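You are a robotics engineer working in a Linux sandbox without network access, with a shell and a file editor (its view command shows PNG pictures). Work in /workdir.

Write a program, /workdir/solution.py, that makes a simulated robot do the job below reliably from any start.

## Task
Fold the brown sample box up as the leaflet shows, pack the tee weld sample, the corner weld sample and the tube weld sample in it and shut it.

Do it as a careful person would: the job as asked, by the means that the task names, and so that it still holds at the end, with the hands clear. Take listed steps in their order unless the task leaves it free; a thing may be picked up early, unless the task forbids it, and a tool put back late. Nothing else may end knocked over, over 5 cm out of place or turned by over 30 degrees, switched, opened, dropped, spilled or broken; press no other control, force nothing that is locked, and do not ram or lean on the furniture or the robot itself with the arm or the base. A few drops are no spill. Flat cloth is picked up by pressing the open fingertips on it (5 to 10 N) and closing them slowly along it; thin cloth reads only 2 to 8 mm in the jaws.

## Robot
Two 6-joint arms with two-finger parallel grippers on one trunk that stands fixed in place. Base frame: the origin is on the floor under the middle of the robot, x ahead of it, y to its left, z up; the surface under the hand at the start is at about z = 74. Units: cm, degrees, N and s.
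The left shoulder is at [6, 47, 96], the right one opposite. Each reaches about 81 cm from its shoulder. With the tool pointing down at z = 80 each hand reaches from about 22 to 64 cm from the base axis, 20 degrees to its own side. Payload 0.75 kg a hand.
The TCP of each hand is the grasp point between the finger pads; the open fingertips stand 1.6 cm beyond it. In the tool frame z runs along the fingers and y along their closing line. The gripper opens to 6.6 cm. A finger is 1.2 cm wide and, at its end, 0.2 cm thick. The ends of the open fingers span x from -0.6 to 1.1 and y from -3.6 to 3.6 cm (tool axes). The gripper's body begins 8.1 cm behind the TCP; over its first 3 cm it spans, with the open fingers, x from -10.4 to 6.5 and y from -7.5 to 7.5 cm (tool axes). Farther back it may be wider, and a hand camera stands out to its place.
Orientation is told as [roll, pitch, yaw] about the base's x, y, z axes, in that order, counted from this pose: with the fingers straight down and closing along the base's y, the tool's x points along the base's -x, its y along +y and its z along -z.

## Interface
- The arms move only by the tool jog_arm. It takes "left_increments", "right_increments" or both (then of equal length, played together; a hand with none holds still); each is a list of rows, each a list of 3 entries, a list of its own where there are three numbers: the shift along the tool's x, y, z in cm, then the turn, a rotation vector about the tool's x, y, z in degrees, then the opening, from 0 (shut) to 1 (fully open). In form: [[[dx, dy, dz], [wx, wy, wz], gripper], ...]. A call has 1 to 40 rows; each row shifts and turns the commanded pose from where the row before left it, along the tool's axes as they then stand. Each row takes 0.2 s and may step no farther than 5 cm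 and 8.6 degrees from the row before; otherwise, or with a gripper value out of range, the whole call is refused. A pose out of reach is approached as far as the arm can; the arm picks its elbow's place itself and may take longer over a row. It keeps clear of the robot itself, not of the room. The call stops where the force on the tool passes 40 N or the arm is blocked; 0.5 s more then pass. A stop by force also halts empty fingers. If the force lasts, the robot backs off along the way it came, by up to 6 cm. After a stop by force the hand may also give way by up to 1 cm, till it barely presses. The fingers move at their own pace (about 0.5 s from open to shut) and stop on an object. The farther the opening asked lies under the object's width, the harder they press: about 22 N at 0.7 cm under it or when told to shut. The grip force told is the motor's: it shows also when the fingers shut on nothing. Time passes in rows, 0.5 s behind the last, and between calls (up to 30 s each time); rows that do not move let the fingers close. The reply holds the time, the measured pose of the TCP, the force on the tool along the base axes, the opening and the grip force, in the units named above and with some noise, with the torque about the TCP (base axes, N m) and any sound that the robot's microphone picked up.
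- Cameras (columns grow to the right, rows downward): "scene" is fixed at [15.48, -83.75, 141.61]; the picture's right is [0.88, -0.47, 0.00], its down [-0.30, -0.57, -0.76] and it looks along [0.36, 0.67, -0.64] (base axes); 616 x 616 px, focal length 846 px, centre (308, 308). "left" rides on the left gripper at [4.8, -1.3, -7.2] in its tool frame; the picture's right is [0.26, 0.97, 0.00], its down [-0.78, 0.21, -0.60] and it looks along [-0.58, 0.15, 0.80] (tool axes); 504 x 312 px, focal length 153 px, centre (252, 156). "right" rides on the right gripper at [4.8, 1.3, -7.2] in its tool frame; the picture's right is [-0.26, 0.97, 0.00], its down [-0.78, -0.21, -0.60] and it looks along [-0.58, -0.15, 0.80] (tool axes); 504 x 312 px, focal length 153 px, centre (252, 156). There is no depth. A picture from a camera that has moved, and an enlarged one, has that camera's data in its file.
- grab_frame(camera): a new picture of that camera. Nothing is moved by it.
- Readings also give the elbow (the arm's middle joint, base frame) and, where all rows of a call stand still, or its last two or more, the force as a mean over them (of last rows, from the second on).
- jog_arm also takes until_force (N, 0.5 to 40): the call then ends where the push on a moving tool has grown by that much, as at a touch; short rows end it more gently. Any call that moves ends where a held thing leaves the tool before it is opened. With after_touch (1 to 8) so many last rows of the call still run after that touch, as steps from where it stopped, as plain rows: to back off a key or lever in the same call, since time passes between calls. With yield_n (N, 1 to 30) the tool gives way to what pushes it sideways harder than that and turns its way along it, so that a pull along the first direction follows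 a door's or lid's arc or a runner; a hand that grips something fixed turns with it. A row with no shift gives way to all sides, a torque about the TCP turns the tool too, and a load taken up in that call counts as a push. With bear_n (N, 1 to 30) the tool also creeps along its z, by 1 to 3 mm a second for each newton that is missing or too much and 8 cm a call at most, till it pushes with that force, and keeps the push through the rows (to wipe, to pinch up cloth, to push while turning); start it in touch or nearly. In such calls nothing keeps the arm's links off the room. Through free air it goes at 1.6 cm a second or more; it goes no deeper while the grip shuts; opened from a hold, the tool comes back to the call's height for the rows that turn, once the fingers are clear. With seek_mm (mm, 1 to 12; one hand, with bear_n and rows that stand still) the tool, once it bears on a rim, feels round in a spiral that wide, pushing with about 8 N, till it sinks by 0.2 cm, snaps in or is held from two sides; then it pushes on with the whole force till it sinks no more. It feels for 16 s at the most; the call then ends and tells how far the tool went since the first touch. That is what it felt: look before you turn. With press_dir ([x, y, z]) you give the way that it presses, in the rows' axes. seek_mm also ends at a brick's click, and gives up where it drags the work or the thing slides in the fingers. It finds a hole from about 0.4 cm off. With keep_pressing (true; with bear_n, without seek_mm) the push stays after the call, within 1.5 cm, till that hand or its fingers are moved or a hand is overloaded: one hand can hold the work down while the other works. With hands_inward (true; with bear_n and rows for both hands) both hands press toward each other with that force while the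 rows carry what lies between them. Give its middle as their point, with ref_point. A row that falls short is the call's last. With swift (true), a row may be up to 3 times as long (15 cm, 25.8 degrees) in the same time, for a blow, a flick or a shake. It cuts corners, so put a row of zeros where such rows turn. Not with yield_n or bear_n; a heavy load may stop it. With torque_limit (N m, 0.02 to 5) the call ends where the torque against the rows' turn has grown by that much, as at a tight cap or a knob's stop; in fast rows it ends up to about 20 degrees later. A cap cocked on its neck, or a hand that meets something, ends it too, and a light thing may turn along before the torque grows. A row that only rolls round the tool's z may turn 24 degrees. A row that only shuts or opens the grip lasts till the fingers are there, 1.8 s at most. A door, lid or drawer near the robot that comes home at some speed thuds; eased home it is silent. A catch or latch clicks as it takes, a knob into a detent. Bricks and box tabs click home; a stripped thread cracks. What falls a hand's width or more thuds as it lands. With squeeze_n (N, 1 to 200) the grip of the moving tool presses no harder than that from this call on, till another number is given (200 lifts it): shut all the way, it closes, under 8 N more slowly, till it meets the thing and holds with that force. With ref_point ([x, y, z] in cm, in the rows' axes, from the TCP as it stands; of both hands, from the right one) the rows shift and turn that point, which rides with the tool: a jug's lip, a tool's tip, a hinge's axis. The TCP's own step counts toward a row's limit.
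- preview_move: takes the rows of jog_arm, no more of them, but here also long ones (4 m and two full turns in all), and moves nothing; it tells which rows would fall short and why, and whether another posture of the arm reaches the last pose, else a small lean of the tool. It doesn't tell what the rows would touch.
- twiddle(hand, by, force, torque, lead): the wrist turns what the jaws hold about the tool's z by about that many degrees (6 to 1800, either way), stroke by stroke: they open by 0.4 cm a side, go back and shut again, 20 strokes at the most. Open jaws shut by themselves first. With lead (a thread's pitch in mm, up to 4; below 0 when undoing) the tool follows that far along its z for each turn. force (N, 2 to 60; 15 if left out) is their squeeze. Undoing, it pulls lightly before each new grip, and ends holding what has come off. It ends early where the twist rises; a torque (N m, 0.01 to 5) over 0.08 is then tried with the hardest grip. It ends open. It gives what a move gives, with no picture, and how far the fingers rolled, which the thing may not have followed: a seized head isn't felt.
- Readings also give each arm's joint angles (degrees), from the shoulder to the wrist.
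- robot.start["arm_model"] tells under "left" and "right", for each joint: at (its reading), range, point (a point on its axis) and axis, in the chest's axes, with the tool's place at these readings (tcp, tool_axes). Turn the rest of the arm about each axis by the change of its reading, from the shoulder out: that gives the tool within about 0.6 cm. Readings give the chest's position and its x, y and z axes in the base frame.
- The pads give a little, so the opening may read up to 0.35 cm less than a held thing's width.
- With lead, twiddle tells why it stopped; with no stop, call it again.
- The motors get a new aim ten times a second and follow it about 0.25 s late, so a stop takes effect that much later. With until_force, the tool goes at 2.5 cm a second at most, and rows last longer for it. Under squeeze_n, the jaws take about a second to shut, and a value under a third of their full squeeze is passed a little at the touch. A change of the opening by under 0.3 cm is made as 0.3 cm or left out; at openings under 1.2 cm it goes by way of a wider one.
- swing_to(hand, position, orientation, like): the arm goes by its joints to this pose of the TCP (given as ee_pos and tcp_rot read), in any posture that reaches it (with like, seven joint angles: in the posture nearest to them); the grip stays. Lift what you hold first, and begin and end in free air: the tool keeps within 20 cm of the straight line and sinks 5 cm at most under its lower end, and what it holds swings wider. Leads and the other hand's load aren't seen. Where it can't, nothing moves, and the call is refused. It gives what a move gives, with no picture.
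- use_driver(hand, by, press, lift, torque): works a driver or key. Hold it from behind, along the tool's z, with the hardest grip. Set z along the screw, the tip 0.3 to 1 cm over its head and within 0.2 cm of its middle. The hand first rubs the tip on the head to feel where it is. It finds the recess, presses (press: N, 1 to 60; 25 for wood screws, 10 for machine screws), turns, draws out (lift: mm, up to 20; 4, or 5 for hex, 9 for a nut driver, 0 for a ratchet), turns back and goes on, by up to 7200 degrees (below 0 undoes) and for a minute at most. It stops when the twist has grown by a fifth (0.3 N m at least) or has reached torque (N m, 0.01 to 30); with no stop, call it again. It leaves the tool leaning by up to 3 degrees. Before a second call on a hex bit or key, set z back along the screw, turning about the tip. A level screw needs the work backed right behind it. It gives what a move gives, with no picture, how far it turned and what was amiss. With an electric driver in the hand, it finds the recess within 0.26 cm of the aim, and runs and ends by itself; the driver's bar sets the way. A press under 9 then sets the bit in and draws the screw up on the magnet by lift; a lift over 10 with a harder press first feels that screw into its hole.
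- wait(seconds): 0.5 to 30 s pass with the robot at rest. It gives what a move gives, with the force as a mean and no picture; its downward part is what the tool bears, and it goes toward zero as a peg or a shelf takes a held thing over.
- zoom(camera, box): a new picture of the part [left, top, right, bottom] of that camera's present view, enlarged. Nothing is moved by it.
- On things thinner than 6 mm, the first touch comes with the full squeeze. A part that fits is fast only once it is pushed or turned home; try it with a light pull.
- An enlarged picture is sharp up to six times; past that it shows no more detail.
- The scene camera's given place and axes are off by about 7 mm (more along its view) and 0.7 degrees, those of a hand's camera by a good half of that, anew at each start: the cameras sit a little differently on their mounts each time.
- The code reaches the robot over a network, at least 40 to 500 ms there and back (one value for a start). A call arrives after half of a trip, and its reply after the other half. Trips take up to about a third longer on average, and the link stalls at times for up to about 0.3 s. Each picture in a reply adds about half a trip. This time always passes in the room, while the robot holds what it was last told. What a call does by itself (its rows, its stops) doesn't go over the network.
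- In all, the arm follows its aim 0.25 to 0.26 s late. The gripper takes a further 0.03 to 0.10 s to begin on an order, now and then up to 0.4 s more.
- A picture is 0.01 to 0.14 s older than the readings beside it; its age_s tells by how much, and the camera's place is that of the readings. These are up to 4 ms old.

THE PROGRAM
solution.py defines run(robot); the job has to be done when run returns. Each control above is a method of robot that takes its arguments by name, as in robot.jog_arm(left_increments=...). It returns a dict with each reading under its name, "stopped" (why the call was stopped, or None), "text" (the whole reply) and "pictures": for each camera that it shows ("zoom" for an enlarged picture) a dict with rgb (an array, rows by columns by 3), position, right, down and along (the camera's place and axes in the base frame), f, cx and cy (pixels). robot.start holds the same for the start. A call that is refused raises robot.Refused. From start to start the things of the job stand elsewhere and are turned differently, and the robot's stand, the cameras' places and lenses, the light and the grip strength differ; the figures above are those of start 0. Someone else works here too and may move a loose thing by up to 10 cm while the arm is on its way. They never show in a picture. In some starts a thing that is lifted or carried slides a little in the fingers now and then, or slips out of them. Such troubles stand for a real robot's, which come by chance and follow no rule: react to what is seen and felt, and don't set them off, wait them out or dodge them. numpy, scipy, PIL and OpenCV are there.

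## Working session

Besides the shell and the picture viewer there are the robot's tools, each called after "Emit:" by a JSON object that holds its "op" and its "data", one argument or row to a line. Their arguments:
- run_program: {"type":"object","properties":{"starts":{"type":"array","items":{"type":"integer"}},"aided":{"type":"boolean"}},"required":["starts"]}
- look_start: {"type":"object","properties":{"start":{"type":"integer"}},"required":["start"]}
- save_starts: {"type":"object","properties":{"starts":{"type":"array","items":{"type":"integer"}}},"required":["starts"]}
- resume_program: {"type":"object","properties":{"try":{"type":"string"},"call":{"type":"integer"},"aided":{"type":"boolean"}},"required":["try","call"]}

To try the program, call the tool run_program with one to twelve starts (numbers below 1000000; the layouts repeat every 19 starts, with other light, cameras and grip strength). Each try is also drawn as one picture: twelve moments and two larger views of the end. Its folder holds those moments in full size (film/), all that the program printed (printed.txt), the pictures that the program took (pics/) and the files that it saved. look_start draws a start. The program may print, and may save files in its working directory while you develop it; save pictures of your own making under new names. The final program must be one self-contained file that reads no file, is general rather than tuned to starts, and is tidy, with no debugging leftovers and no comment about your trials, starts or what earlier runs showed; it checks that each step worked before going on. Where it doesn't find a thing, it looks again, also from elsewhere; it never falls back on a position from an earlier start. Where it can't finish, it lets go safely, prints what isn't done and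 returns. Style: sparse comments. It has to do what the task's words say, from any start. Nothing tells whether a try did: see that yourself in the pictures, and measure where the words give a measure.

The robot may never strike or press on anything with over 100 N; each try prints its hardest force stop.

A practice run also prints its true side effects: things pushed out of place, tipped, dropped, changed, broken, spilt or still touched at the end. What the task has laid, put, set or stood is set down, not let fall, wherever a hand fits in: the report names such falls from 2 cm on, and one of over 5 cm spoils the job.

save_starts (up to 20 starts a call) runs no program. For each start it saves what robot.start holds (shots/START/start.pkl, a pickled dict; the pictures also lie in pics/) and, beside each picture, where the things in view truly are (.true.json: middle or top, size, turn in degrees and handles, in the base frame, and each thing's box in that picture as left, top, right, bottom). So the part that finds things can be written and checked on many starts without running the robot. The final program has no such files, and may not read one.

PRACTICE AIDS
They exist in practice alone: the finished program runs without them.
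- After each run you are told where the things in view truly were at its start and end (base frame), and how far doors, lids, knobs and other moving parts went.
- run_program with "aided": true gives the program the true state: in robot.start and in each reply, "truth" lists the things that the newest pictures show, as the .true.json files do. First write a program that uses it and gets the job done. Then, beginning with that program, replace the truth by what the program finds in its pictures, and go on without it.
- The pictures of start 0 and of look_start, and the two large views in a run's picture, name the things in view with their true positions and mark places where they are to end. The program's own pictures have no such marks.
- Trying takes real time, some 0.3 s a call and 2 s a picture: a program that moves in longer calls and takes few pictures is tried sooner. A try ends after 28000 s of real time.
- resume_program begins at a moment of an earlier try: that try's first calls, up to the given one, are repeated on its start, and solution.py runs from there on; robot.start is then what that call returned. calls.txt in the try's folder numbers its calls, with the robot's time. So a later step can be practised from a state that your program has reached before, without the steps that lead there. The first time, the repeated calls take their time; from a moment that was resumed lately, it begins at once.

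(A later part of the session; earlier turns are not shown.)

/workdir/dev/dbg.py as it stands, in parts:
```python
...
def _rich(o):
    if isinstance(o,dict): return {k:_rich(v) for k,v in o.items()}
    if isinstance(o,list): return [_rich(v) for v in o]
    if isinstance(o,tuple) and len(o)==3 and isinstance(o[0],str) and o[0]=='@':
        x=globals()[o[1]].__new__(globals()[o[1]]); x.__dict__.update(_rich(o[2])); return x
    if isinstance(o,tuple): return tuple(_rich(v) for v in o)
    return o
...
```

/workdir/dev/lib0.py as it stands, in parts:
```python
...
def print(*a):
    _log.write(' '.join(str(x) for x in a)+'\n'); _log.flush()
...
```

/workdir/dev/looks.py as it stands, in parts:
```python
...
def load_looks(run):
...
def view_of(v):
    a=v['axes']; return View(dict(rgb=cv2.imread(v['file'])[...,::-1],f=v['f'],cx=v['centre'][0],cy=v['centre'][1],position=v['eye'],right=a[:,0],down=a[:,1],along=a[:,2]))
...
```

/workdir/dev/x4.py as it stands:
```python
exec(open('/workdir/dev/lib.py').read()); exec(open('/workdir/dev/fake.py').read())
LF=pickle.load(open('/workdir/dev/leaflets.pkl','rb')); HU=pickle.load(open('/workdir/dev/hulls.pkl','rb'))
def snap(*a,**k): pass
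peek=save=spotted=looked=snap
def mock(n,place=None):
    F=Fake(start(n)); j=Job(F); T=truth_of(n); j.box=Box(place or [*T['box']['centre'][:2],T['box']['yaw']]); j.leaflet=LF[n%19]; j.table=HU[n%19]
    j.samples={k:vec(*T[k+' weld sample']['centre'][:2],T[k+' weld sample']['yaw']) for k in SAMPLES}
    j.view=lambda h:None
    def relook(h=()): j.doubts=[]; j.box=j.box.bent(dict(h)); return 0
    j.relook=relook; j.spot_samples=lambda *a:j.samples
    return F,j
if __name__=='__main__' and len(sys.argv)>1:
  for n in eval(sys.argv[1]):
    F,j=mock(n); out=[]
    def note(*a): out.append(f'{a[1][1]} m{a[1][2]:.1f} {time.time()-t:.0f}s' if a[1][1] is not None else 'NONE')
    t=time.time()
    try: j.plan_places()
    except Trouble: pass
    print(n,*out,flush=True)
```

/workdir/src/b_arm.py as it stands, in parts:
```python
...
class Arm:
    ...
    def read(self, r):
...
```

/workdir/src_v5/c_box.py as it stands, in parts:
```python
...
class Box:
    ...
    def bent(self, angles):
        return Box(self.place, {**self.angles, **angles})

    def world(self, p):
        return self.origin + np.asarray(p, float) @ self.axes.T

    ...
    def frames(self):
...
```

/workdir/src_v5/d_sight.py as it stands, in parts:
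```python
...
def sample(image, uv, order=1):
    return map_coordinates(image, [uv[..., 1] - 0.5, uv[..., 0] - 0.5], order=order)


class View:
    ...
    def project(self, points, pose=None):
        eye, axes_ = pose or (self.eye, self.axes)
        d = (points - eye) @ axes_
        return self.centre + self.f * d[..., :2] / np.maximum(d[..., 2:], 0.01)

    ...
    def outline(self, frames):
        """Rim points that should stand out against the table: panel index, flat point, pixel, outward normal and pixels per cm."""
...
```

```bash
cd /workdir && cat src/h_pack.py && cat dev/dbg.py && cat dev/showlook.py && cat dev/looks.py
```

```text
# ---------------------------------------------------------------- the samples

SLOTS = {'tee': (-5, 0.3), 'corner': (0, 0.3), 'tube': (5, 0.3)}
JAWS = {'tee': (0.1, 2.4), 'corner': (0.1, 2.4), 'tube': (1.8, 4.6)}
GRIP_TILTS = [(a, 0) for a in (0, 15, -15, 28, -28, 40, -40)] + list(product((0, 20, -20), (9, -9, 18, -18)))
DETOURS = [[]] + [[(x * s, y) for x, y in stops[first:]] for s in SIDES for first in (0, 1)
                  for stops in ([(13.8, 24), (13.8, 7), (9, 0.5)], [(19, 18), (19, 0)])]


class Packer(Lidder):
    def carry_line(self, name, goal, via):
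        """The places (x, y, yaw), in the box's axes, by which a sample gets to a goal."""
        start = vec(*self.box.local((*self.samples[name][:2], TABLE))[:2], wrap(self.samples[name][2] - self.box.place[2]))
        stops, t = np.array([start[:2], *via, goal[:2]]), np.linspace(0, 1, 12)
        along = np.r_[0, np.cumsum(length(np.diff(stops, axis=0)) + 0.01)]
        return np.stack([*(np.interp(t * along[-1], along, c) for c in stops.T), start[2] + (goal[2] - start[2]) * t], 1)

    def transfer_way(self, name, course, turned, tilt):
        """The jaws take a sample by its upright part and carry it low, round the lid and over the wall."""
        R, way = tool(turned) @ ry(tilt[0]), []
        low, line = 0.85 + lowest(R), self.carry_line(name, *course)
        skews = tilt[1] * np.linspace(1, -2, len(line)).clip(0)
        for (x, y, _), A, skew, S in zip(line, rz(line[:, 2]), skews, rx(skews)):
            high = (5 if self.locked and abs(x) < 20 and abs(y) < 17 else 2.8) + abs(skew) / 20
            way.append((vec(x, y, low + high) + A[:, 1] * SAMPLES[name][2], A @ R @ S, 0, NO_PUSH))
        first, last = ((vec(*p[:2], low + abs(R[2, 1]) * JAWS[name][1] / 4), R, JAWS[name][1] / SPAN, NO_PUSH) for p, R, _, _ in (way[0], way[-1]))
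        return [(first[0] + UP * 7, *first[1:]), first, *way, last]

    def plan_transfer(self, name, goals, vias):
        def clear(course):
            load = np.array([(*self.box.world((x, y, 5.8)), 4) for x, y, _ in self.carry_line(name, *course)])
            return self.inland(load).min() > min(2, *self.inland(load[[0, -1]])) - 0.5 and apart(load[1:], np.r_[lid, self.leaflet]) > 0

        best, walls, lid = (-np.inf, None), self.card_balls(above=1), self.card_balls(above=4.6)
        courses = list(filter(clear, product(goals, vias)))
        if not courses:
            return None
        ways = Ways(partial(self.transfer_way, name), lambda course, turned, tilt: abs(tilt[0]) / 14 + abs(tilt[1]) / 8 + len(course[1]) / 6,
                    courses, range(0, 360, 45 if name == 'tube' else 180), GRIP_TILTS)
        ways.cost += length(np.diff(ways.p, axis=1)).sum(1) / 40 + length(np.diff(ways.R[..., 0], axis=1)).sum(1) / 5
        for hand in HANDS:
            other = self.rig[OTHER[hand]]
            idle = other.balls(other.solve(*self.aside(other.name)[:2]), 1)
            kinds, bodies, margins = self.postures(hand, ways)
            scores = np.minimum(margins, 3) - ways.cost[kinds] - self.whim * self.rng.random(len(kinds))
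            for i in np.argsort(-scores):
                if scores[i] > best[0]:
                    balls = np.linspace(bodies[i, :-1, 0], bodies[i, 1:, 0], 3, endpoint=False)
                    gap = min(apart(balls, lid).min() - 0.5, apart(balls[..., 6:, :], walls).min(), apart(balls, idle).min() - 1)
                    if gap > 0:
                        best = max(best, (scores[i] + min(gap - 2, 0), (hand, ways.kinds[kinds[i]])), key=lambda b: b[0])
        return best[1]

    def peer(self, hand, spot, askew):
        """A hand's goal above a spot, its jaws turned as near as may be to a bearing."""
        ways = Ways(lambda facing, lean, towards: [(self.box.local(vec(*spot[:2], TABLE + 10)), self.box.axes.T @ tool(facing, lean, towards), 1, NO_PUSH)],
                    lambda facing, lean, towards: lean / 25 + abs(sin(facing - askew)) * 2, range(0, 360, 20), (0, 20, 40), range(0, 360, 45))
        kinds, bodies, margins = self.postures(hand, ways)
        if len(kinds):
            arm = self.rig[hand]
            turned = np.abs(arm.solve(self.box.world(ways.p[kinds, 0]), self.box.axes @ ways.R[kinds, 0]) - arm.q).max(1)
            margins = np.minimum(margins, apart(bodies[:, 0, 0], self.card_balls(above=1)))
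            return ways.way(*ways.kinds[kinds[(np.minimum(margins, 3) - ways.cost[kinds] - turned / 200).argmax()]])[0]

    def search(self, name):
        """Looks for a sample round its last known place, then all over the table."""
        last = self.samples.pop(name, None)
        spots = [] if last is None else [last]
        for spot in spots + [(32, 25), (32, -25), (48, 18), (48, -18), (35, 0), (55, 0), (30, 42), (30, -42), (50, -38)]:
            hand, views = HANDS[int(spot[1] < 0)], []
            for askew in (0, 90):
                goal = self.peer(hand, spot, askew)
                if goal:
                    self.hover(**{hand: (goal[0] + UP * 5, *goal[1:]), OTHER[hand]: self.local_aside(OTHER[hand])})
                    views.append(self.view(hand))
            if name in self.spot_samples(views + [self.view('scene')]):
                return
        raise Trouble('the %s sample is not to be found' % name)

    def transfer(self, name, choice):
        if not choice:
            raise Trouble('no hand can move the %s sample' % name)
        (hand, kind), expected = choice, self.samples[name]
        note('transfer', name, choice)
        arm, way = self.rig[hand], self.transfer_way(name, *kind)
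        self.let_go()
        self.hover(**{hand: self.peer(hand, expected, expected[2] + 90) or way[0], OTHER[hand]: self.local_aside(OTHER[hand])})
        views = [self.view(hand)]
        self.hover(**{hand: (*way[0][:2], 0.8)})
        if name not in self.spot_samples(views + [self.view(hand)], expected):
            return self.search(name)
        place, period = self.samples[name], {'tee': 180, 'corner': 360, 'tube': 90}[name]
        place[2] -= period * np.round((place[2] - expected[2]) / period)
        if Box(place).off(expected) > 4:
            return
        way, (x, y, yaw) = self.transfer_way(name, *kind), kind[0][0]
        self.go(**{hand: [(way[1][0] + UP * 3, *way[1][1:]), way[1]]}, free=True)
        self.go(**{hand: (None, None, 0)}, rest=3)
        self.rig.carrying = hand
        try:
            for leg, step in ((way[2], 1), (way[3:-1], 1.6), ((way[-1][0] + UP * 1.2,), 1), ((way[-1][0] + UP * 0.1 + UP * 0.2 * bool(self.locked),), 0.5)):
                note('  gap', arm.gap)
                if arm.gap < JAWS[name][0]:
                    raise Trouble('the %s sample is not in the jaws' % name)
                self.go(**{hand: leg}, step=step, free=step > 0.5)
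        except Trouble:
            if arm.gap > JAWS[name][0]:
                k = 2 + np.argmin([length(point[0][:2] - self.tip(hand)[:2]) for point in way[2:-1]])
                self.go(**{hand: way[k:1:-1] + [(way[1][0] + UP * 0.1,)]}, step=1)
            self.samples[name] = vec(*arm.pose()[0][:2], place[2])
            raise
        self.rig.carrying = None
        self.samples[name] = vec(*self.box.world((x, y, 0))[:2], self.box.place[2] + yaw)
        self.go(**{hand: [(None, None, way[-1][2] * 0.85), (), (), (way[-1][0] + UP * 9,)]})
        self.go(**{hand: (None, None, 0.8)})
        if name not in self.spot_samples([self.view(hand)], self.samples[name]):
            self.search(name)

    def packed(self, name):
        if name not in self.samples:
            return False
        x, y, yaw = self.samples[name]
        corners = self.box.local(vec(x, y, TABLE) + sample_parts(name)[0] @ rz(-yaw))
        return (np.abs(corners[:, :2] - (0, 0.2)) < (8.2, 4.2)).all()

    def plan_rest(self, name, swept, liking):
        """The way to the best liked of the free spots that lie clear of the card."""
        spots, yaw = GRID[::5, ::5].reshape(-1, 3), wrap(self.samples[name][2] - self.box.place[2])
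        things = [(swept, 6.3), (self.leaflet, 9)] + [(place[None], 8) for other, place in self.samples.items() if other != name]
        reach = gap_to(np.array([arm.shoulder for arm in self.rig.arms.values()]), spots)
        slack = np.min([gap_to(points, spots) - gap for points, gap in things] + [self.inland(spots) - 4.5, spots[:, 0] - 24, reach - 22, 65 - reach], 0)
        costs = gap_to(liking[None], spots) - 5 * np.minimum(slack, 2) + 2 * np.maximum(reach - 56, 0)
        spots = spots[slack > 0][np.argsort(costs[slack > 0])]
        for i in range(0, min(len(spots), 64), 8):
            choice = self.plan_transfer(name, [(*self.box.local(spot)[:2], yaw + twist) for spot in spots[i:i + 8] for twist in (0, 60, -60)], [[]])
            if choice:
                return choice

    def pack(self, name):
        """Takes a sample to its place in the box or, if no hand can do that, to a spot nearer to it."""
        if name not in self.samples:
            return self.search(name)
        self.relook()
        goals = [(*SLOTS[name], yaw) for yaw in range(-270, 271, 90 if name == 'tube' else 180)]
        self.transfer(name, self.plan_transfer(name, goals, DETOURS) or self.plan_rest(name, self.box.spots(), self.box.origin))

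    def in_the_way(self, name, swept):
        return name not in self.samples or gap_to(swept, self.samples[name]) < 5.5 - self.whim

    def park(self, name, swept):
        """Sets a sample down clear of where the card will be."""
        if name not in self.samples:
            return self.search(name)
        self.transfer(name, self.plan_rest(name, swept, self.samples[name]))

import pickle, base64, zlib, time, traceback
np.set_printoptions(precision=2,suppress=True,linewidth=200)
_log=open('log.txt','w'); _G={'spy':None,'v':None}
def note(*a):
    _log.write(' '.join(str(round(float(x),2)) if isinstance(x,(float,np.floating)) else str(x) for x in a).replace('np.float64','').replace('\n',' ')+'\n'); _log.flush()
def tparse(r):
    t=r.get('truth',[]); t=t['things'] if isinstance(t,dict) else t
    return {x['name'].replace('brown sample box ','').replace('brown sample box','box'):x for x in t}
SHORT={'left side':('ls',('side',-1)),'right side':('rs',('side',1)),'left front ear':('lfe',('front ear',-1)),'right front ear':('rfe',('front ear',1)),'left back ear':('lbe',('back ear',-1)),'right back ear':('rbe',('back ear',1)),'front wall':('fw','front'),'wall top':('wt','top'),'inner wall':('iw','inner'),'back wall':('bw','back'),'lid':('lid','lid'),'left lid wing':('lw',('wing',-1)),'right lid wing':('rw',('wing',1)),'lid flap':('fl','flap')}
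def angs(j,T,box=None):
    box=box or j.box; out=[]
    for k,(s,n) in SHORT.items():
        e=box.angles[n]+(box.angles['base'] if n=='back' else 0); t=T[k]['now'] if k in T else None
        if n in j.locked and (t is None or abs(t-e)<15) or j.locked and 'ear' in k and (t is None or abs(t-e)<15): continue
        if abs(e)>1 or t is not None and abs(t)>1: out.append(f"{s}={e:.0f}"+(f"/{t:.0f}" if t is not None else ''))
    if box.angles['base']>1: out.append(f"base={box.angles['base']:.0f}")
    out.append(str(box.place.round(1)))
    if 'box' in T: d=box.place-[*T['box']['centre'][:2],T['box']['yaw']]; d[2]=wrap(d[2]); out.append('err'+str(d.round(1))+(f" TILT {T['box']['tilt']}" if T['box']['tilt'] else ''))
    return ' '.join(out)
class Spy:
    def __init__(s,robot,n=0): s._r=robot; s.n=n; s.start=robot.start; s.Refused=robot.Refused; s.clock=0; s.T={}; s.aided='truth' in robot.start; _G['spy']=s; s.t0=time.time()
    def __getattr__(s,k):
        f=getattr(s._r,k)
        def g(**kw):
            r=f(**kw); s.n+=1; s.clock=r.get('clock',s.clock)
            if k=='grab_frame': _G['md5']=hashlib.md5(np.ascontiguousarray(r['pictures'][kw['camera']]['rgb']).tobytes()).hexdigest()
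            if k in('jog_arm','wait','swing_to'): s.T={}
            else: s.T.update(tparse(r))
            for l in r['text'].split('\n'):
                if any(w in l.lower() for w in ('click','thud','sound','heard','crack')): note('  SOUND',l[:150])
            if k=='jog_arm':
                if r['stopped']: note('  STOP',s.n,r['stopped'][:120])
                for l in r['text'].split('\n'):
                    if any(w in l for w in ('short','clear','reach','itself')): note('  TEXT',s.n,l[:200])
            return r
        return g
def stamp(j): return f'#{j.robot.n} t={j.robot.clock:.0f}'
def snap(j,p=(0,0,2),half=18,tag='',*vals):
    if not j.box: return
    v=_G['v']; P=j.box.world(p); u,w=v.project(P); s=half*v.f/((P-v.eye)@v.axes[:,2])
    s=min(s,307); u=np.clip(u,s,616-s); w=np.clip(w,s,616-s)
    j.robot.zoom(camera='scene',box=[int(u-s),int(w-s),int(u+s),int(w+s)]); note('  snap',stamp(j),tag,*vals,angs(j,j.robot.T))
def peek(j,tag,*vals):
    if j.robot.aided: snap(j,(0,2,2),18,tag,*vals)
    else: note('  peek',stamp(j),tag,*vals)
def looked(j,views,box,matched,missed,wide): note('  look',stamp(j),'WIDE'*wide,f'{matched}/{missed}',angs(j,j.robot.T,box))
def spotted(j,views,found):
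    T=j.robot.T; out=[]
    for k,p in found.items():
        t=T.get(k+' weld sample'); out.append(f'{k} {p.round(1)}'+(' err'+str((p-[*t['centre'][:2],t['yaw']]).round(1)) if t else ''))
    note('  spotted',stamp(j),*out)
def _plain(o):
    if isinstance(o,dict): return {k:_plain(v) for k,v in o.items()}
    if isinstance(o,list): return [_plain(v) for v in o]
    if isinstance(o,tuple): return tuple(_plain(v) for v in o)
    if type(o).__name__ in ('Box','Arm'): return ('@',type(o).__name__,_plain(o.__dict__))
    return o
def _rich(o):
    if isinstance(o,dict): return {k:_rich(v) for k,v in o.items()}
    if isinstance(o,list): return [_rich(v) for v in o]
    if isinstance(o,tuple) and len(o)==3 and isinstance(o[0],str) and o[0]=='@':
        x=globals()[o[1]].__new__(globals()[o[1]]); x.__dict__.update(_rich(o[2])); return x
    if isinstance(o,tuple): return tuple(_rich(v) for v in o)
    return o
class Enough(Exception): pass
import hashlib
_view,_relook=Bench.view,Bench.relook
def _v(j,camera):
    v=_view(j,camera); _G.setdefault('views',[]).append(dict(cam=camera,md5=_G['md5'],eye=v.eye,axes=v.axes,f=v.f,centre=v.centre,q=getattr(v,'q',None))); return v
def _r(j,hoped=()):
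    _G['views']=[]; d=dict(n=j.robot.n,box=_plain(j.box),hoped=dict(hoped),doubts=list(j.doubts),locked=list(j.locked),arms={h:(a.q+a.offset,a.gap) for h,a in j.rig.arms.items()},shoulders={h:a.shoulder for h,a in j.rig.arms.items()},table=j.table,by=traceback.extract_stack()[-2].name)
    try: return _relook(j,hoped)
    finally:
        d.update(views=_G['views'],found=_plain(j.box),truth=dict(j.robot.T))
        with open('looks.pkl','ab') as f: pickle.dump(d,f)
Bench.view,Bench.relook=_v,_r
def save(j,name):
    d={k:v for k,v in j.__dict__.items() if k not in('robot','rig','sightings','rng')}
    pickle.dump(dict(job=_plain(d),arms=_plain(j.rig.arms),n=j.robot.n,scene=_G['pic'],stage=_G['stage']),open(f'ck_{name}.pkl','wb'))
    note('CHECKPOINT',name,stamp(j),f'real {time.time()-j.robot.t0:.0f}')
    if name==UNTIL: raise Enough
def run(robot):
    if STATE is None or robot.start.get('clock',0)<1:
        j=Job(Spy(robot)); _G['pic']={**robot.start['pictures']['scene'],'rgb':np.zeros((4,4,3),np.uint8)}; first=0
    else:
        d=min((pickle.loads(zlib.decompress(base64.b64decode(x))) for x in STATE),key=lambda d:sum(length(d['arms'][h][2]['told'][0]-robot.start[h+'_ee_pos']) for h in HANDS)); j=Job.__new__(Job); j.__dict__.update(_rich(d['job'])); j.robot=Spy(robot,d['n']); j.rng=np.random.default_rng(0); j.sightings=[]; j.surveyed=[]
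        j.press=7; j.rig=Rig.__new__(Rig); j.rig.robot=j.robot; j.rig.arms=_rich(d['arms']); j.rig.heard=''; j.rig.carrying=None; j.rig.adrift=False; j.rig.take(robot.start); _G['pic']=d['scene']; first=d['stage']
    _G['v']=View(_G['pic'])
    try:
        if 'experiment' in globals(): return experiment(j)
        for i,(name,stage) in list(enumerate(STAGES.items()))[first:]:
            _G['stage']=i; stage(j); _G['stage']=i+1; save(j,stage.__name__)
        note('DONE',stamp(j))
    except Enough: pass
    except Trouble as e:
        note('GAVE UP',e); snap(j)
    except Exception:
        note('CRASH',traceback.format_exc()[-900:])
# showlook.py RUN:call ... -> /tmp/m.png, the three views with outline points (green matched, red missed)
import sys
args=sys.argv[1:]; sys.argv=sys.argv[:1]
exec(open('/workdir/dev/x4.py').read()); exec(open('/workdir/dev/looks.py').read())
rows=[]
for a in args:
    run,n=a.split(':'); d=min(load_looks(run),key=lambda d:abs(d['n']+3-int(n))); box=_rich(d['found']).bent(d['hoped']) if 1 else None; row=[]
    for v in d['views']:
        V=view_of(v); im=V.rgb.clip(0,255).astype(np.uint8)[...,::-1].copy()
        k=np.zeros_like(im); k[V.card]=(0,140,255); k[V.table]=(255,120,0)
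        _,_,uv,nn,sc=V.outline(box.frames()); st=nn*np.maximum(3,0.35*sc)[:,None]; bad=(sample(V.kind,uv-st,0)<0)|(sample(V.kind,uv+st,0)>0)
        for p,b in zip(uv,bad): cv2.circle(im,tuple(p.astype(int)),1,(0,0,255) if b else (0,255,0),-1)
        print(a,v['cam'],len(uv),bad.sum())
        if v['cam']!='scene': row+=[cv2.resize(x,(378,234)) for x in (im,k)]
    rows.append(np.hstack(row))
cv2.imwrite('/tmp/m.png',np.vstack(rows))
import hashlib
src=open('/workdir/dev/dbg.py').read(); exec(src[src.index('def _rich'):src.index('class Enough')])
def load_looks(run):
    out=[]
    with open(f'/workdir/runs/{run}/looks.pkl','rb') as f:
        while True:
            try: out.append(pickle.load(f))
            except EOFError: break
    cache=f'/workdir/runs/{run}/md5.json'
    if not os.path.exists(cache):
        json.dump({hashlib.md5(np.ascontiguousarray(cv2.imread(p)[...,::-1]).tobytes()).hexdigest():p for p in glob.glob(f'/workdir/runs/{run}/pics/*.png') if 'zoom' not in p},open(cache,'w'))
    M=json.load(open(cache))
    for d in out:
        for v in d['views']: v['file']=M.get(v['md5'])
    return out
def view_of(v):
    a=v['axes']; return View(dict(rgb=cv2.imread(v['file'])[...,::-1],f=v['f'],cx=v['centre'][0],cy=v['centre'][1],position=v['eye'],right=a[:,0],down=a[:,1],along=a[:,2]))
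def arm_of(d,h):
    a=Arm.__new__(Arm); a.shoulder=d['shoulders'][h]; a.name=h; return a
```

```bash
cd /workdir && cat > dev/showscene.py <<'EOF'
import sys
args=sys.argv[1:]; sys.argv=sys.argv[:1]
exec(open('/workdir/dev/x4.py').read()); exec(open('/workdir/dev/looks.py').read())
rows=[]
for a in args:
    run,n=a.split(':'); d=min(load_looks(run),key=lambda d:abs(d['n']+3-int(n))); box=_rich(d['found']).bent(d['hoped']); row=[]
    for v in d['views']:
        if v['cam']!='scene': continue
        V=view_of(v); im=V.rgb.clip(0,255).astype(np.uint8)[...,::-1].copy()
        k=np.zeros_like(im); k[V.card]=(0,140,255); k[V.table]=(255,120,0)
        _,_,uv,nn,sc=V.outline(box.frames()); st=nn*np.maximum(3,0.35*sc)[:,None]; bad=(sample(V.kind,uv-st,0)<0)|(sample(V.kind,uv+st,0)>0)
        c=V.project(box.world((0,5,0))).astype(int); c=np.clip(c,170,616-170)
        f=lambda x: cv2.resize(x[c[1]-170:c[1]+170,c[0]-170:c[0]+170],(680,680),interpolation=cv2.INTER_CUBIC)
        im,k=f(im),f(k)
        for p,b in zip(uv,bad): cv2.circle(im,tuple(((p-c+170)*2).astype(int)),2,(0,0,255) if b else (0,255,0),-1)
        print(a,v['cam'],len(uv),bad.sum())
        row+=[im,k]
    rows.append(np.hstack(row))
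cv2.imwrite('/tmp/m.png',np.vstack(rows))
EOF
python3 dev/showscene.py 099_start78:347 099_start74:405; grep -n -A40 'CHECKPOINT fold_back' runs/099_start78/log.txt | cut -c1-220 | head -70
```

```text
099_start78:347 scene 318 41
099_start74:405 scene 333 2
138:CHECKPOINT fold_back #318 t=613 real 729
139-share ((3.0), 'right', (0, -1, 0), (90, 15, 70, 18))
140-  look #322 t=620  420/2 rbe=113/96 bw=46/46 [ 38.3  -0.2 -36. ] err[ 0.2 -0.3 -1. ]
141-  look #328 t=632  274/145 rbe=113/96 bw=45/45 [ 32.6  -5.8 -42.1] err[ 0.3  0.1 -1.1]
142-  look #328 t=632 WIDE 272/130 rbe=113/96 bw=46/45 [ 32.6  -5.8 -42.2] err[ 0.3  0.1 -1.2]
143-  look #328 t=632 WIDE 237/48 lbe=71/101 rbe=113/96 bw=44/45 [ 32.3  -6.1 -42. ] err[ 0.  -0.2 -1. ]
144-STEP fold the wings and the flap 0
145-share ((2.977573521013622), 'left', (20, -1, 55, 105), ((4, 0.5), 12, -30, 270))
146-  look #332 t=640  258/27 lbe=72/101 rbe=113/96 bw=44/45 lw=0/1 [ 32.4  -6.1 -41.7] err[ 0.1 -0.2 -0.7]
147-  snap #338 t=653 peak lbe=72/101 rbe=113/96 bw=44/41 lid=0/2 lw=0/104 [ 32.4  -6.  -41.7] err[ 0.2 -0.  -0.7]
148-  look #342 t=658  252/15 lbe=72/101 rbe=113/96 bw=41/42 lw=55/54 [ 32.3  -6.3 -42. ] err[ 0.1 -0.2 -1. ]
149-STEP fold the wings and the flap 0
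150-share ((2.4849228152451204), 'right', (20, 1, 55, 105), ((-4, 0.5), 12, -60, 315))
151-  look #347 t=666  151/91 lbe=72/101 rbe=113/96 bw=41/42 lw=55/54 [ 32.2  -6.  -42.2] err[ 0.1  0.2 -1.2]
152-  look #347 t=666 WIDE 151/91 lbe=72/101 rbe=113/96 bw=41/42 lw=55/54 [ 32.2  -6.  -42.2] err[ 0.1  0.2 -1.2]
153-  look #347 t=666 WIDE 149/91 lbe=72/101 rbe=113/96 bw=41/42 lw=53/54 [ 32.2  -6.1 -42.2] err[ 0.1  0.1 -1.2]
154-TROUBLE fold the wings and the flap the box is not to be seen as it should be
155-  snap #348 t=666  lbe=72/101 rbe=113/96 bw=41/42 lw=55/54 [ 32.3  -6.3 -42. ] err[ 0.2 -0.1 -1. ]
156-  look #354 t=679  529/7 lbe=72/101 rbe=113/96 bw=42/42 lw=55/54 [ 32.2  -6.4 -42.5] err[ 0.1 -0.2 -1.5]
157-STEP fold the wings and the flap 1
158-share ((2.8163034260201747), 'right', (20, 1, 55, 105), ((-4, 0.5), 12, -60, 315))
159-  look #358 t=685  150/93 lbe=72/101 rbe=113/96 bw=40/42 lw=55/54 [ 32.2  -6.  -42.2] err[ 0.1  0.2 -1.2]
160-  look #358 t=685 WIDE 150/93 lbe=72/101 rbe=113/96 bw=40/42 lw=55/54 [ 32.2  -6.  -42.2] err[ 0.1  0.2 -1.2]
161-  look #358 t=685 WIDE 150/93 lbe=80/101 rbe=113/96 bw=40/42 lw=55/54 [ 32.2  -6.  -42.2] err[ 0.1  0.2 -1.2]
162-TROUBLE fold the wings and the flap the box is not to be seen as it should be
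163-  snap #359 t=685  lbe=72/101 rbe=113/96 bw=42/42 lw=55/54 [ 32.2  -6.4 -42.5] err[ 0.1 -0.2 -1.5]
164-  look #365 t=698  531/10 lbe=72/101 rbe=113/96 bw=42 lw=54/54 [ 32.2  -6.4 -42.6] err[ 0.1 -0.2 -1.6]
165-STEP fold the wings and the flap 2
166-share ((2.81477555463765), 'right', (20, 1, 55, 105), ((-4, 0.5), 12, -60, 315))
167-  look #369 t=703  157/94 lbe=72/101 rbe=113/96 bw=40/42 lw=54/54 [ 32.2  -6.  -42.3] err[ 0.1  0.2 -1.3]
168-  look #369 t=703 WIDE 157/94 lbe=72/101 rbe=113/96 bw=40/42 lw=54/54 [ 32.2  -6.  -42.3] err[ 0.1  0.2 -1.3]
169-  look #369 t=703 WIDE 157/94 lbe=80/101 rbe=113/96 bw=40/42 lw=54/54 [ 32.2  -6.  -42.3] err[ 0.1  0.2 -1.3]
170-TROUBLE fold the wings and the flap the box is not to be seen as it should be
171-  snap #370 t=703  lbe=72/101 rbe=113/96 bw=42/42 lw=54/54 [ 32.2  -6.4 -42.6] err[ 0.1 -0.2 -1.6]
172-  look #376 t=715  541/7 lbe=73/101 rbe=113/96 bw=42 lw=54/54 [ 32.1  -6.4 -42.6] err[ 0.  -0.2 -1.6]
173-STEP fold the wings and the flap 3
174-share ((2.5911227940782133), 'right', (20, 1, 55, 105), ((0, 0.5), 26, -60, 315))
175-  look #380 t=721  143/134 lbe=73/101 rbe=113/96 bw=40/42 lw=54/54 [ 32.2  -6.  -42.2] err[ 0.1  0.2 -1.2]
176-  look #380 t=721 WIDE 143/134 lbe=73/101 rbe=113/96 bw=40/42 lw=54/54 [ 32.2  -6.  -42.2] err[ 0.1  0.2 -1.2]
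177-  look #380 t=721 WIDE 144/138 lbe=73/101 rbe=65/96 bw=40/42 lw=62/54 [ 32.2  -5.9 -42.4] err[ 0.1  0.3 -1.4]
178-TROUBLE fold the wings and the flap the box is not to be seen as it should be
```

View /tmp/m.png

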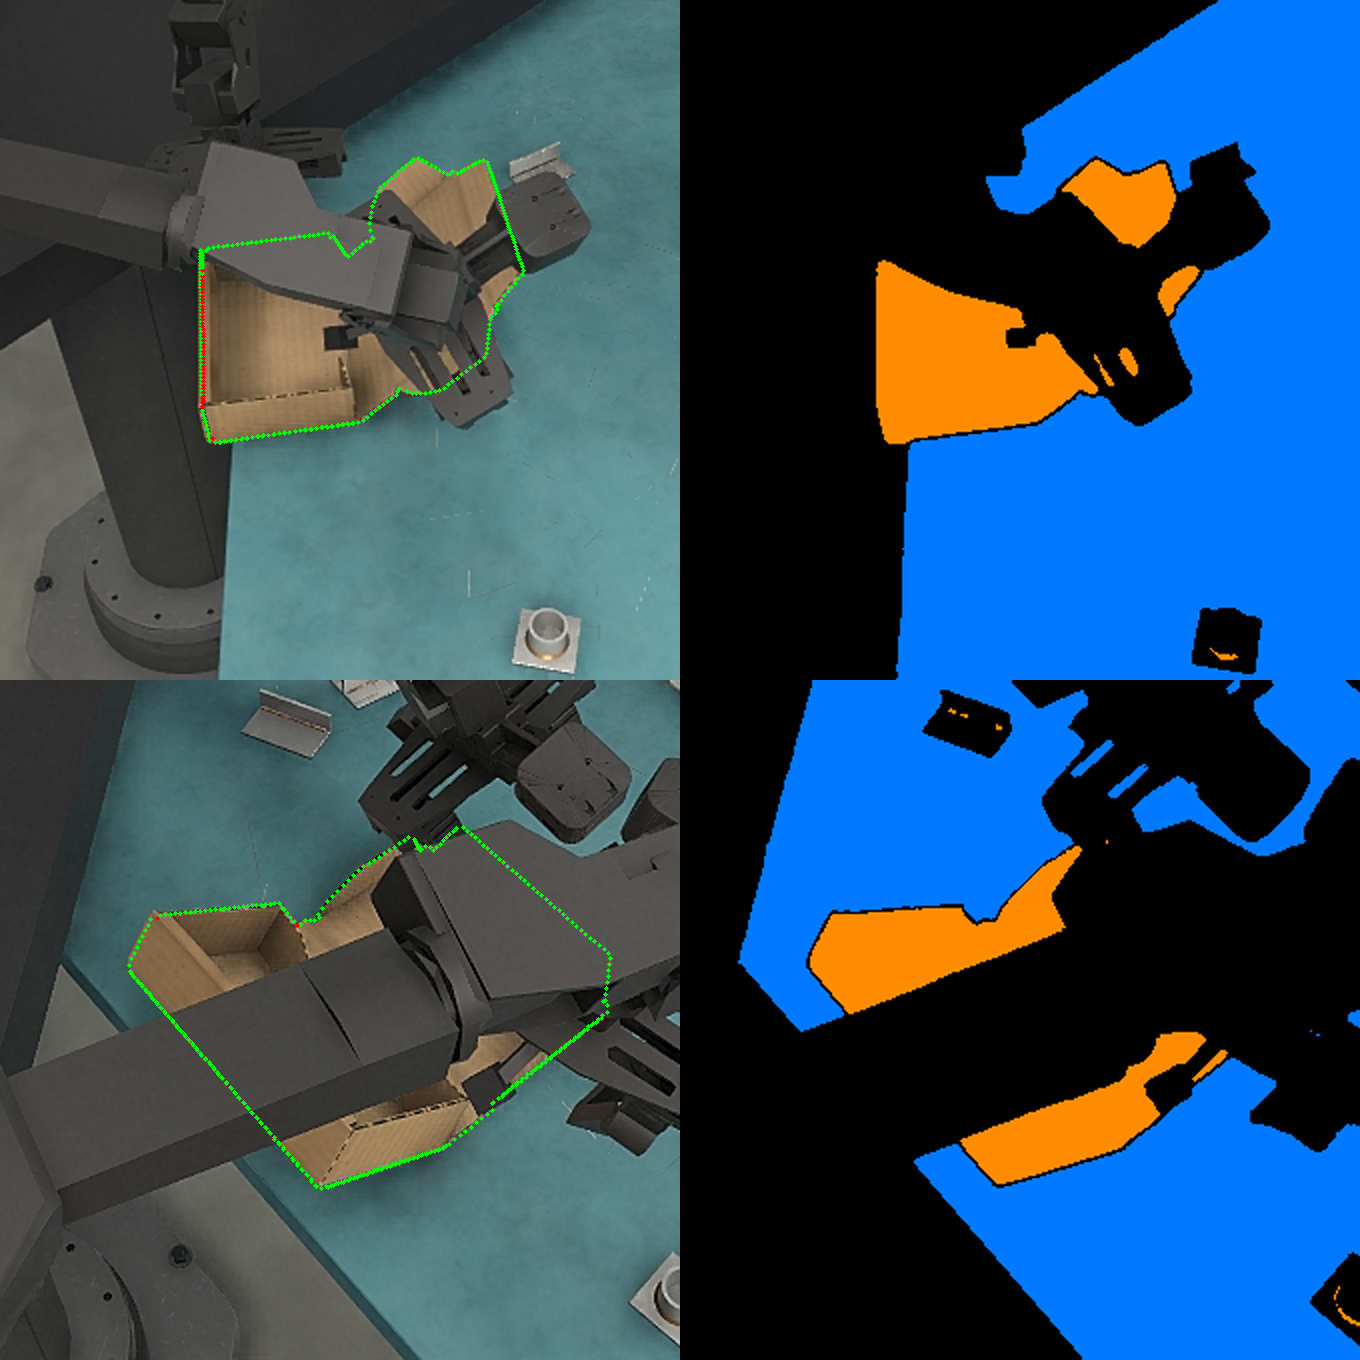

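```bash
cd /workdir && cat dev/x4.py | head -30; grep -n 'STANCES' src/*.py; grep -n -B3 -A12 'look #536' runs/099_start70/log.txt | cut -c1-220; grep -n 'base=' runs/099_start74/log.txt | cut -c1-200 | head -30
```

```text
exec(open('/workdir/dev/lib.py').read()); exec(open('/workdir/dev/fake.py').read())
LF=pickle.load(open('/workdir/dev/leaflets.pkl','rb')); HU=pickle.load(open('/workdir/dev/hulls.pkl','rb'))
def snap(*a,**k): pass
peek=save=spotted=looked=snap
def mock(n,place=None):
    F=Fake(start(n)); j=Job(F); T=truth_of(n); j.box=Box(place or [*T['box']['centre'][:2],T['box']['yaw']]); j.leaflet=LF[n%19]; j.table=HU[n%19]
    j.samples={k:vec(*T[k+' weld sample']['centre'][:2],T[k+' weld sample']['yaw']) for k in SAMPLES}
    j.view=lambda h:None
    def relook(h=()): j.doubts=[]; j.box=j.box.bent(dict(h)); return 0
    j.relook=relook; j.spot_samples=lambda *a:j.samples
    return F,j
if __name__=='__main__' and len(sys.argv)>1:
  for n in eval(sys.argv[1]):
    F,j=mock(n); out=[]
    def note(*a): out.append(f'{a[1][1]} m{a[1][2]:.1f} {time.time()-t:.0f}s' if a[1][1] is not None else 'NONE')
    t=time.time()
    try: j.plan_places()
    except Trouble: pass
    print(n,*out,flush=True)
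src/f_fold.py:9:FRONT_STANCES = [{'front': f, 'top': t, 'inner': i} for f, t, i in product(range(35, 96, 12), range(0, 91, 15), range(0, 91, 15))]
src/f_fold.py:10:STANCES = [{'base': 0, 'back': a} for a in range(0, 72, 8)] + [{'base': a, 'back': 0} for a in range(24, 72, 8)]
src/f_fold.py:185:        way, self.doubts = self.tilt_way(name, *kind), [STANCES if name == 'back' else any_angle(name, 0, 72)]
src/f_fold.py:228:        self.doubts = [FRONT_STANCES]
src/g_lid.py:92:        way, self.doubts = self.crease_way(plane), [STANCES, any_angle(name, 0, 120)]
src/g_lid.py:114:        self.doubts = [STANCES]
249-  look #527 t=916  350/4 bw=41/42 lw=106/99 rw=105/97 fl=34/33 base=41 [ 32.6  -5.9 -41.7] err[-0.8 -1.  -0.7] TILT 42
250-  snap #530 t=922 down [2.72 0.59] bw=41/42 lw=106/99 rw=105/97 fl=34/30 base=41 [ 32.6  -5.9 -41.7] err[-0.8 -1.  -0.7] TILT 42
251-  snap #532 t=929 peak [-0.52  1.47] bw=41/42 lw=106/99 rw=105/97 fl=34/109 base=41 [ 32.6  -5.9 -41.7] err[-0.7 -0.8 -0.7] TILT 42
252:  look #536 t=932  350/94 bw=7/43 lw=106/99 rw=104/97 fl=73/61 base=7 [ 32.4  -6.1 -41.7] err[-0.5 -0.6 -0.7] TILT 43
253-CHECKPOINT leaves50 #536 t=932 real 934
254-CHECKPOINT fold_leaves #536 t=932 real 934
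255-STEP bring the box within reach 0
256-share ((3.0), 'right', (0, -1, 0), (90, 15, 70, 18))
257-  look #540 t=937  121/295 bw=-1/44 lw=106 rw=104 fl=73/61 [ 31.8  -6.4 -42.3] err[-0.   0.2 -0.3]
258-  look #540 t=937 WIDE 89/152 bw=10/44 lw=106 rw=104 fl=74/61 base=8 [ 26.  -12.  -42.3] err[-5.8 -5.4 -0.3]
259-  look #540 t=937 WIDE 54/155 rbe=60/100 bw=8/44 lw=77 rw=55 fl=64/61 base=7 [ 25.9 -12.5 -44.1] err[-5.9 -5.9 -2.1]
260-TROUBLE bring the box within reach the box is not to be seen as it should be
261-  snap #541 t=937  bw=7/44 lw=106 rw=104 fl=73/61 base=7 [ 32.4  -6.1 -41.7] err[0.6 0.5 0.3]
262-  look #546 t=946  279/292 lw=106/99 rw=104/97 fl=73/61 [ 31.9  -6.6 -41.6] err[ 0.1 -0.   0.4]
263-  look #546 t=946 WIDE 34/303 bw=9 lw=106/99 rw=104/97 fl=73/61 base=7 [ 23.1  -8.9 -68.1] err[ -8.7  -2.3 -26.1]
264-  look #546 t=946 WIDE 48/290 bw=7 lw=92/99 rw=90/97 fl=40/61 base=7 [ 21.9  -9.4 -66.4] err[ -9.9  -2.8 -24.4]
161:  snap #373 t=604 down [2.49 0.78] bw=35/36 lw=58/53 rw=57/53 fl=36/33 base=35 [ 31.5  -5.5 -46.8] err[-0.9 -1.3 -0.8] TILT 36
162:  snap #375 t=612 peak [-2.52  0.63] bw=35/36 lw=58/172 rw=57/53 fl=36/33 base=35 [ 31.5  -5.5 -46.8] err[-0.9 -1.  -0.8] TILT 36
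163:  look #379 t=615  447/3 bw=36/37 lw=102/98 rw=56/53 fl=36/33 base=36 [ 31.7  -5.8 -47.1] err[-0.9 -1.4 -1.1] TILT 37
166:  look #383 t=618  352/1 bw=35/37 lw=100/98 rw=60/53 fl=34/33 base=36 [ 31.7  -5.8 -47.2] err[-0.9 -1.4 -1.2] TILT 37
167:  snap #386 t=623 down [2.77 0.46] bw=35/37 lw=100/98 rw=60/53 fl=34/33 base=35 [ 31.7  -5.8 -47.2] err[-0.9 -1.4 -1.2] TILT 37
168:  snap #388 t=631 peak [-2.51  0.61] bw=35/37 lw=100/98 rw=60/172 fl=34/33 base=35 [ 31.7  -5.8 -47.2] err[-0.9 -1.4 -1.2] TILT 37
169:  look #392 t=634  430/2 bw=36/37 lw=102/98 rw=105/98 fl=33/33 base=36 [ 31.7  -5.8 -47.2] err[-0.9 -1.4 -1.2] TILT 37
172:  look #396 t=637  375/3 bw=35/37 lw=101/98 rw=105/98 fl=32/33 base=36 [ 31.8  -5.8 -47. ] err[-0.8 -1.4 -1. ] TILT 37
173:  snap #399 t=643 down [2.8  0.69] bw=35/37 lw=101/98 rw=105/98 fl=32/33 base=35 [ 31.8  -5.8 -47. ] err[-0.8 -1.4 -1. ] TILT 37
174:  snap #401 t=649 peak [-0.62  1.53] bw=35/37 lw=101/98 rw=105/98 fl=32/114 base=35 [ 31.8  -5.8 -47. ] err[-0.8 -1.4 -1. ] TILT 37
175:  look #405 t=652  223/139 bw=21/37 lw=101/98 rw=103/98 fl=58/64 base=22 [ 31.5  -5.8 -47.7] err[-1.1 -1.4 -1.7] TILT 37
176:  look #405 t=652 WIDE 206/165 bw=19/37 lw=101/98 rw=103/98 fl=54/64 base=20 [ 31.5  -5.9 -47.4] err[-1.1 -1.5 -1.4] TILT 37
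177:  look #405 t=652 WIDE 226/133 lbe=54/97 bw=20/37 lw=101/98 rw=101/98 fl=57/64 base=22 [ 31.5  -5.8 -47.7] err[-1.1 -1.4 -1.7] TILT 37
179:  snap #406 t=652  bw=35/37 lw=101/98 rw=105/98 fl=32/64 base=35 [ 31.8  -5.8 -47. ] err[-0.8 -1.4 -1. ] TILT 37
180:  look #411 t=662  648/2 bw=38 lw=103/98 rw=105 fl=64/64 base=37 [ 31.6  -5.9 -47.4] err[-1.  -1.5 -1.4] TILT 37
185:  look #415 t=666  404/1 bw=36/37 lw=103/98 rw=103/98 fl=60/64 base=37 [ 31.6  -5.9 -47.3] err[-1.  -1.5 -1.3] TILT 37
```

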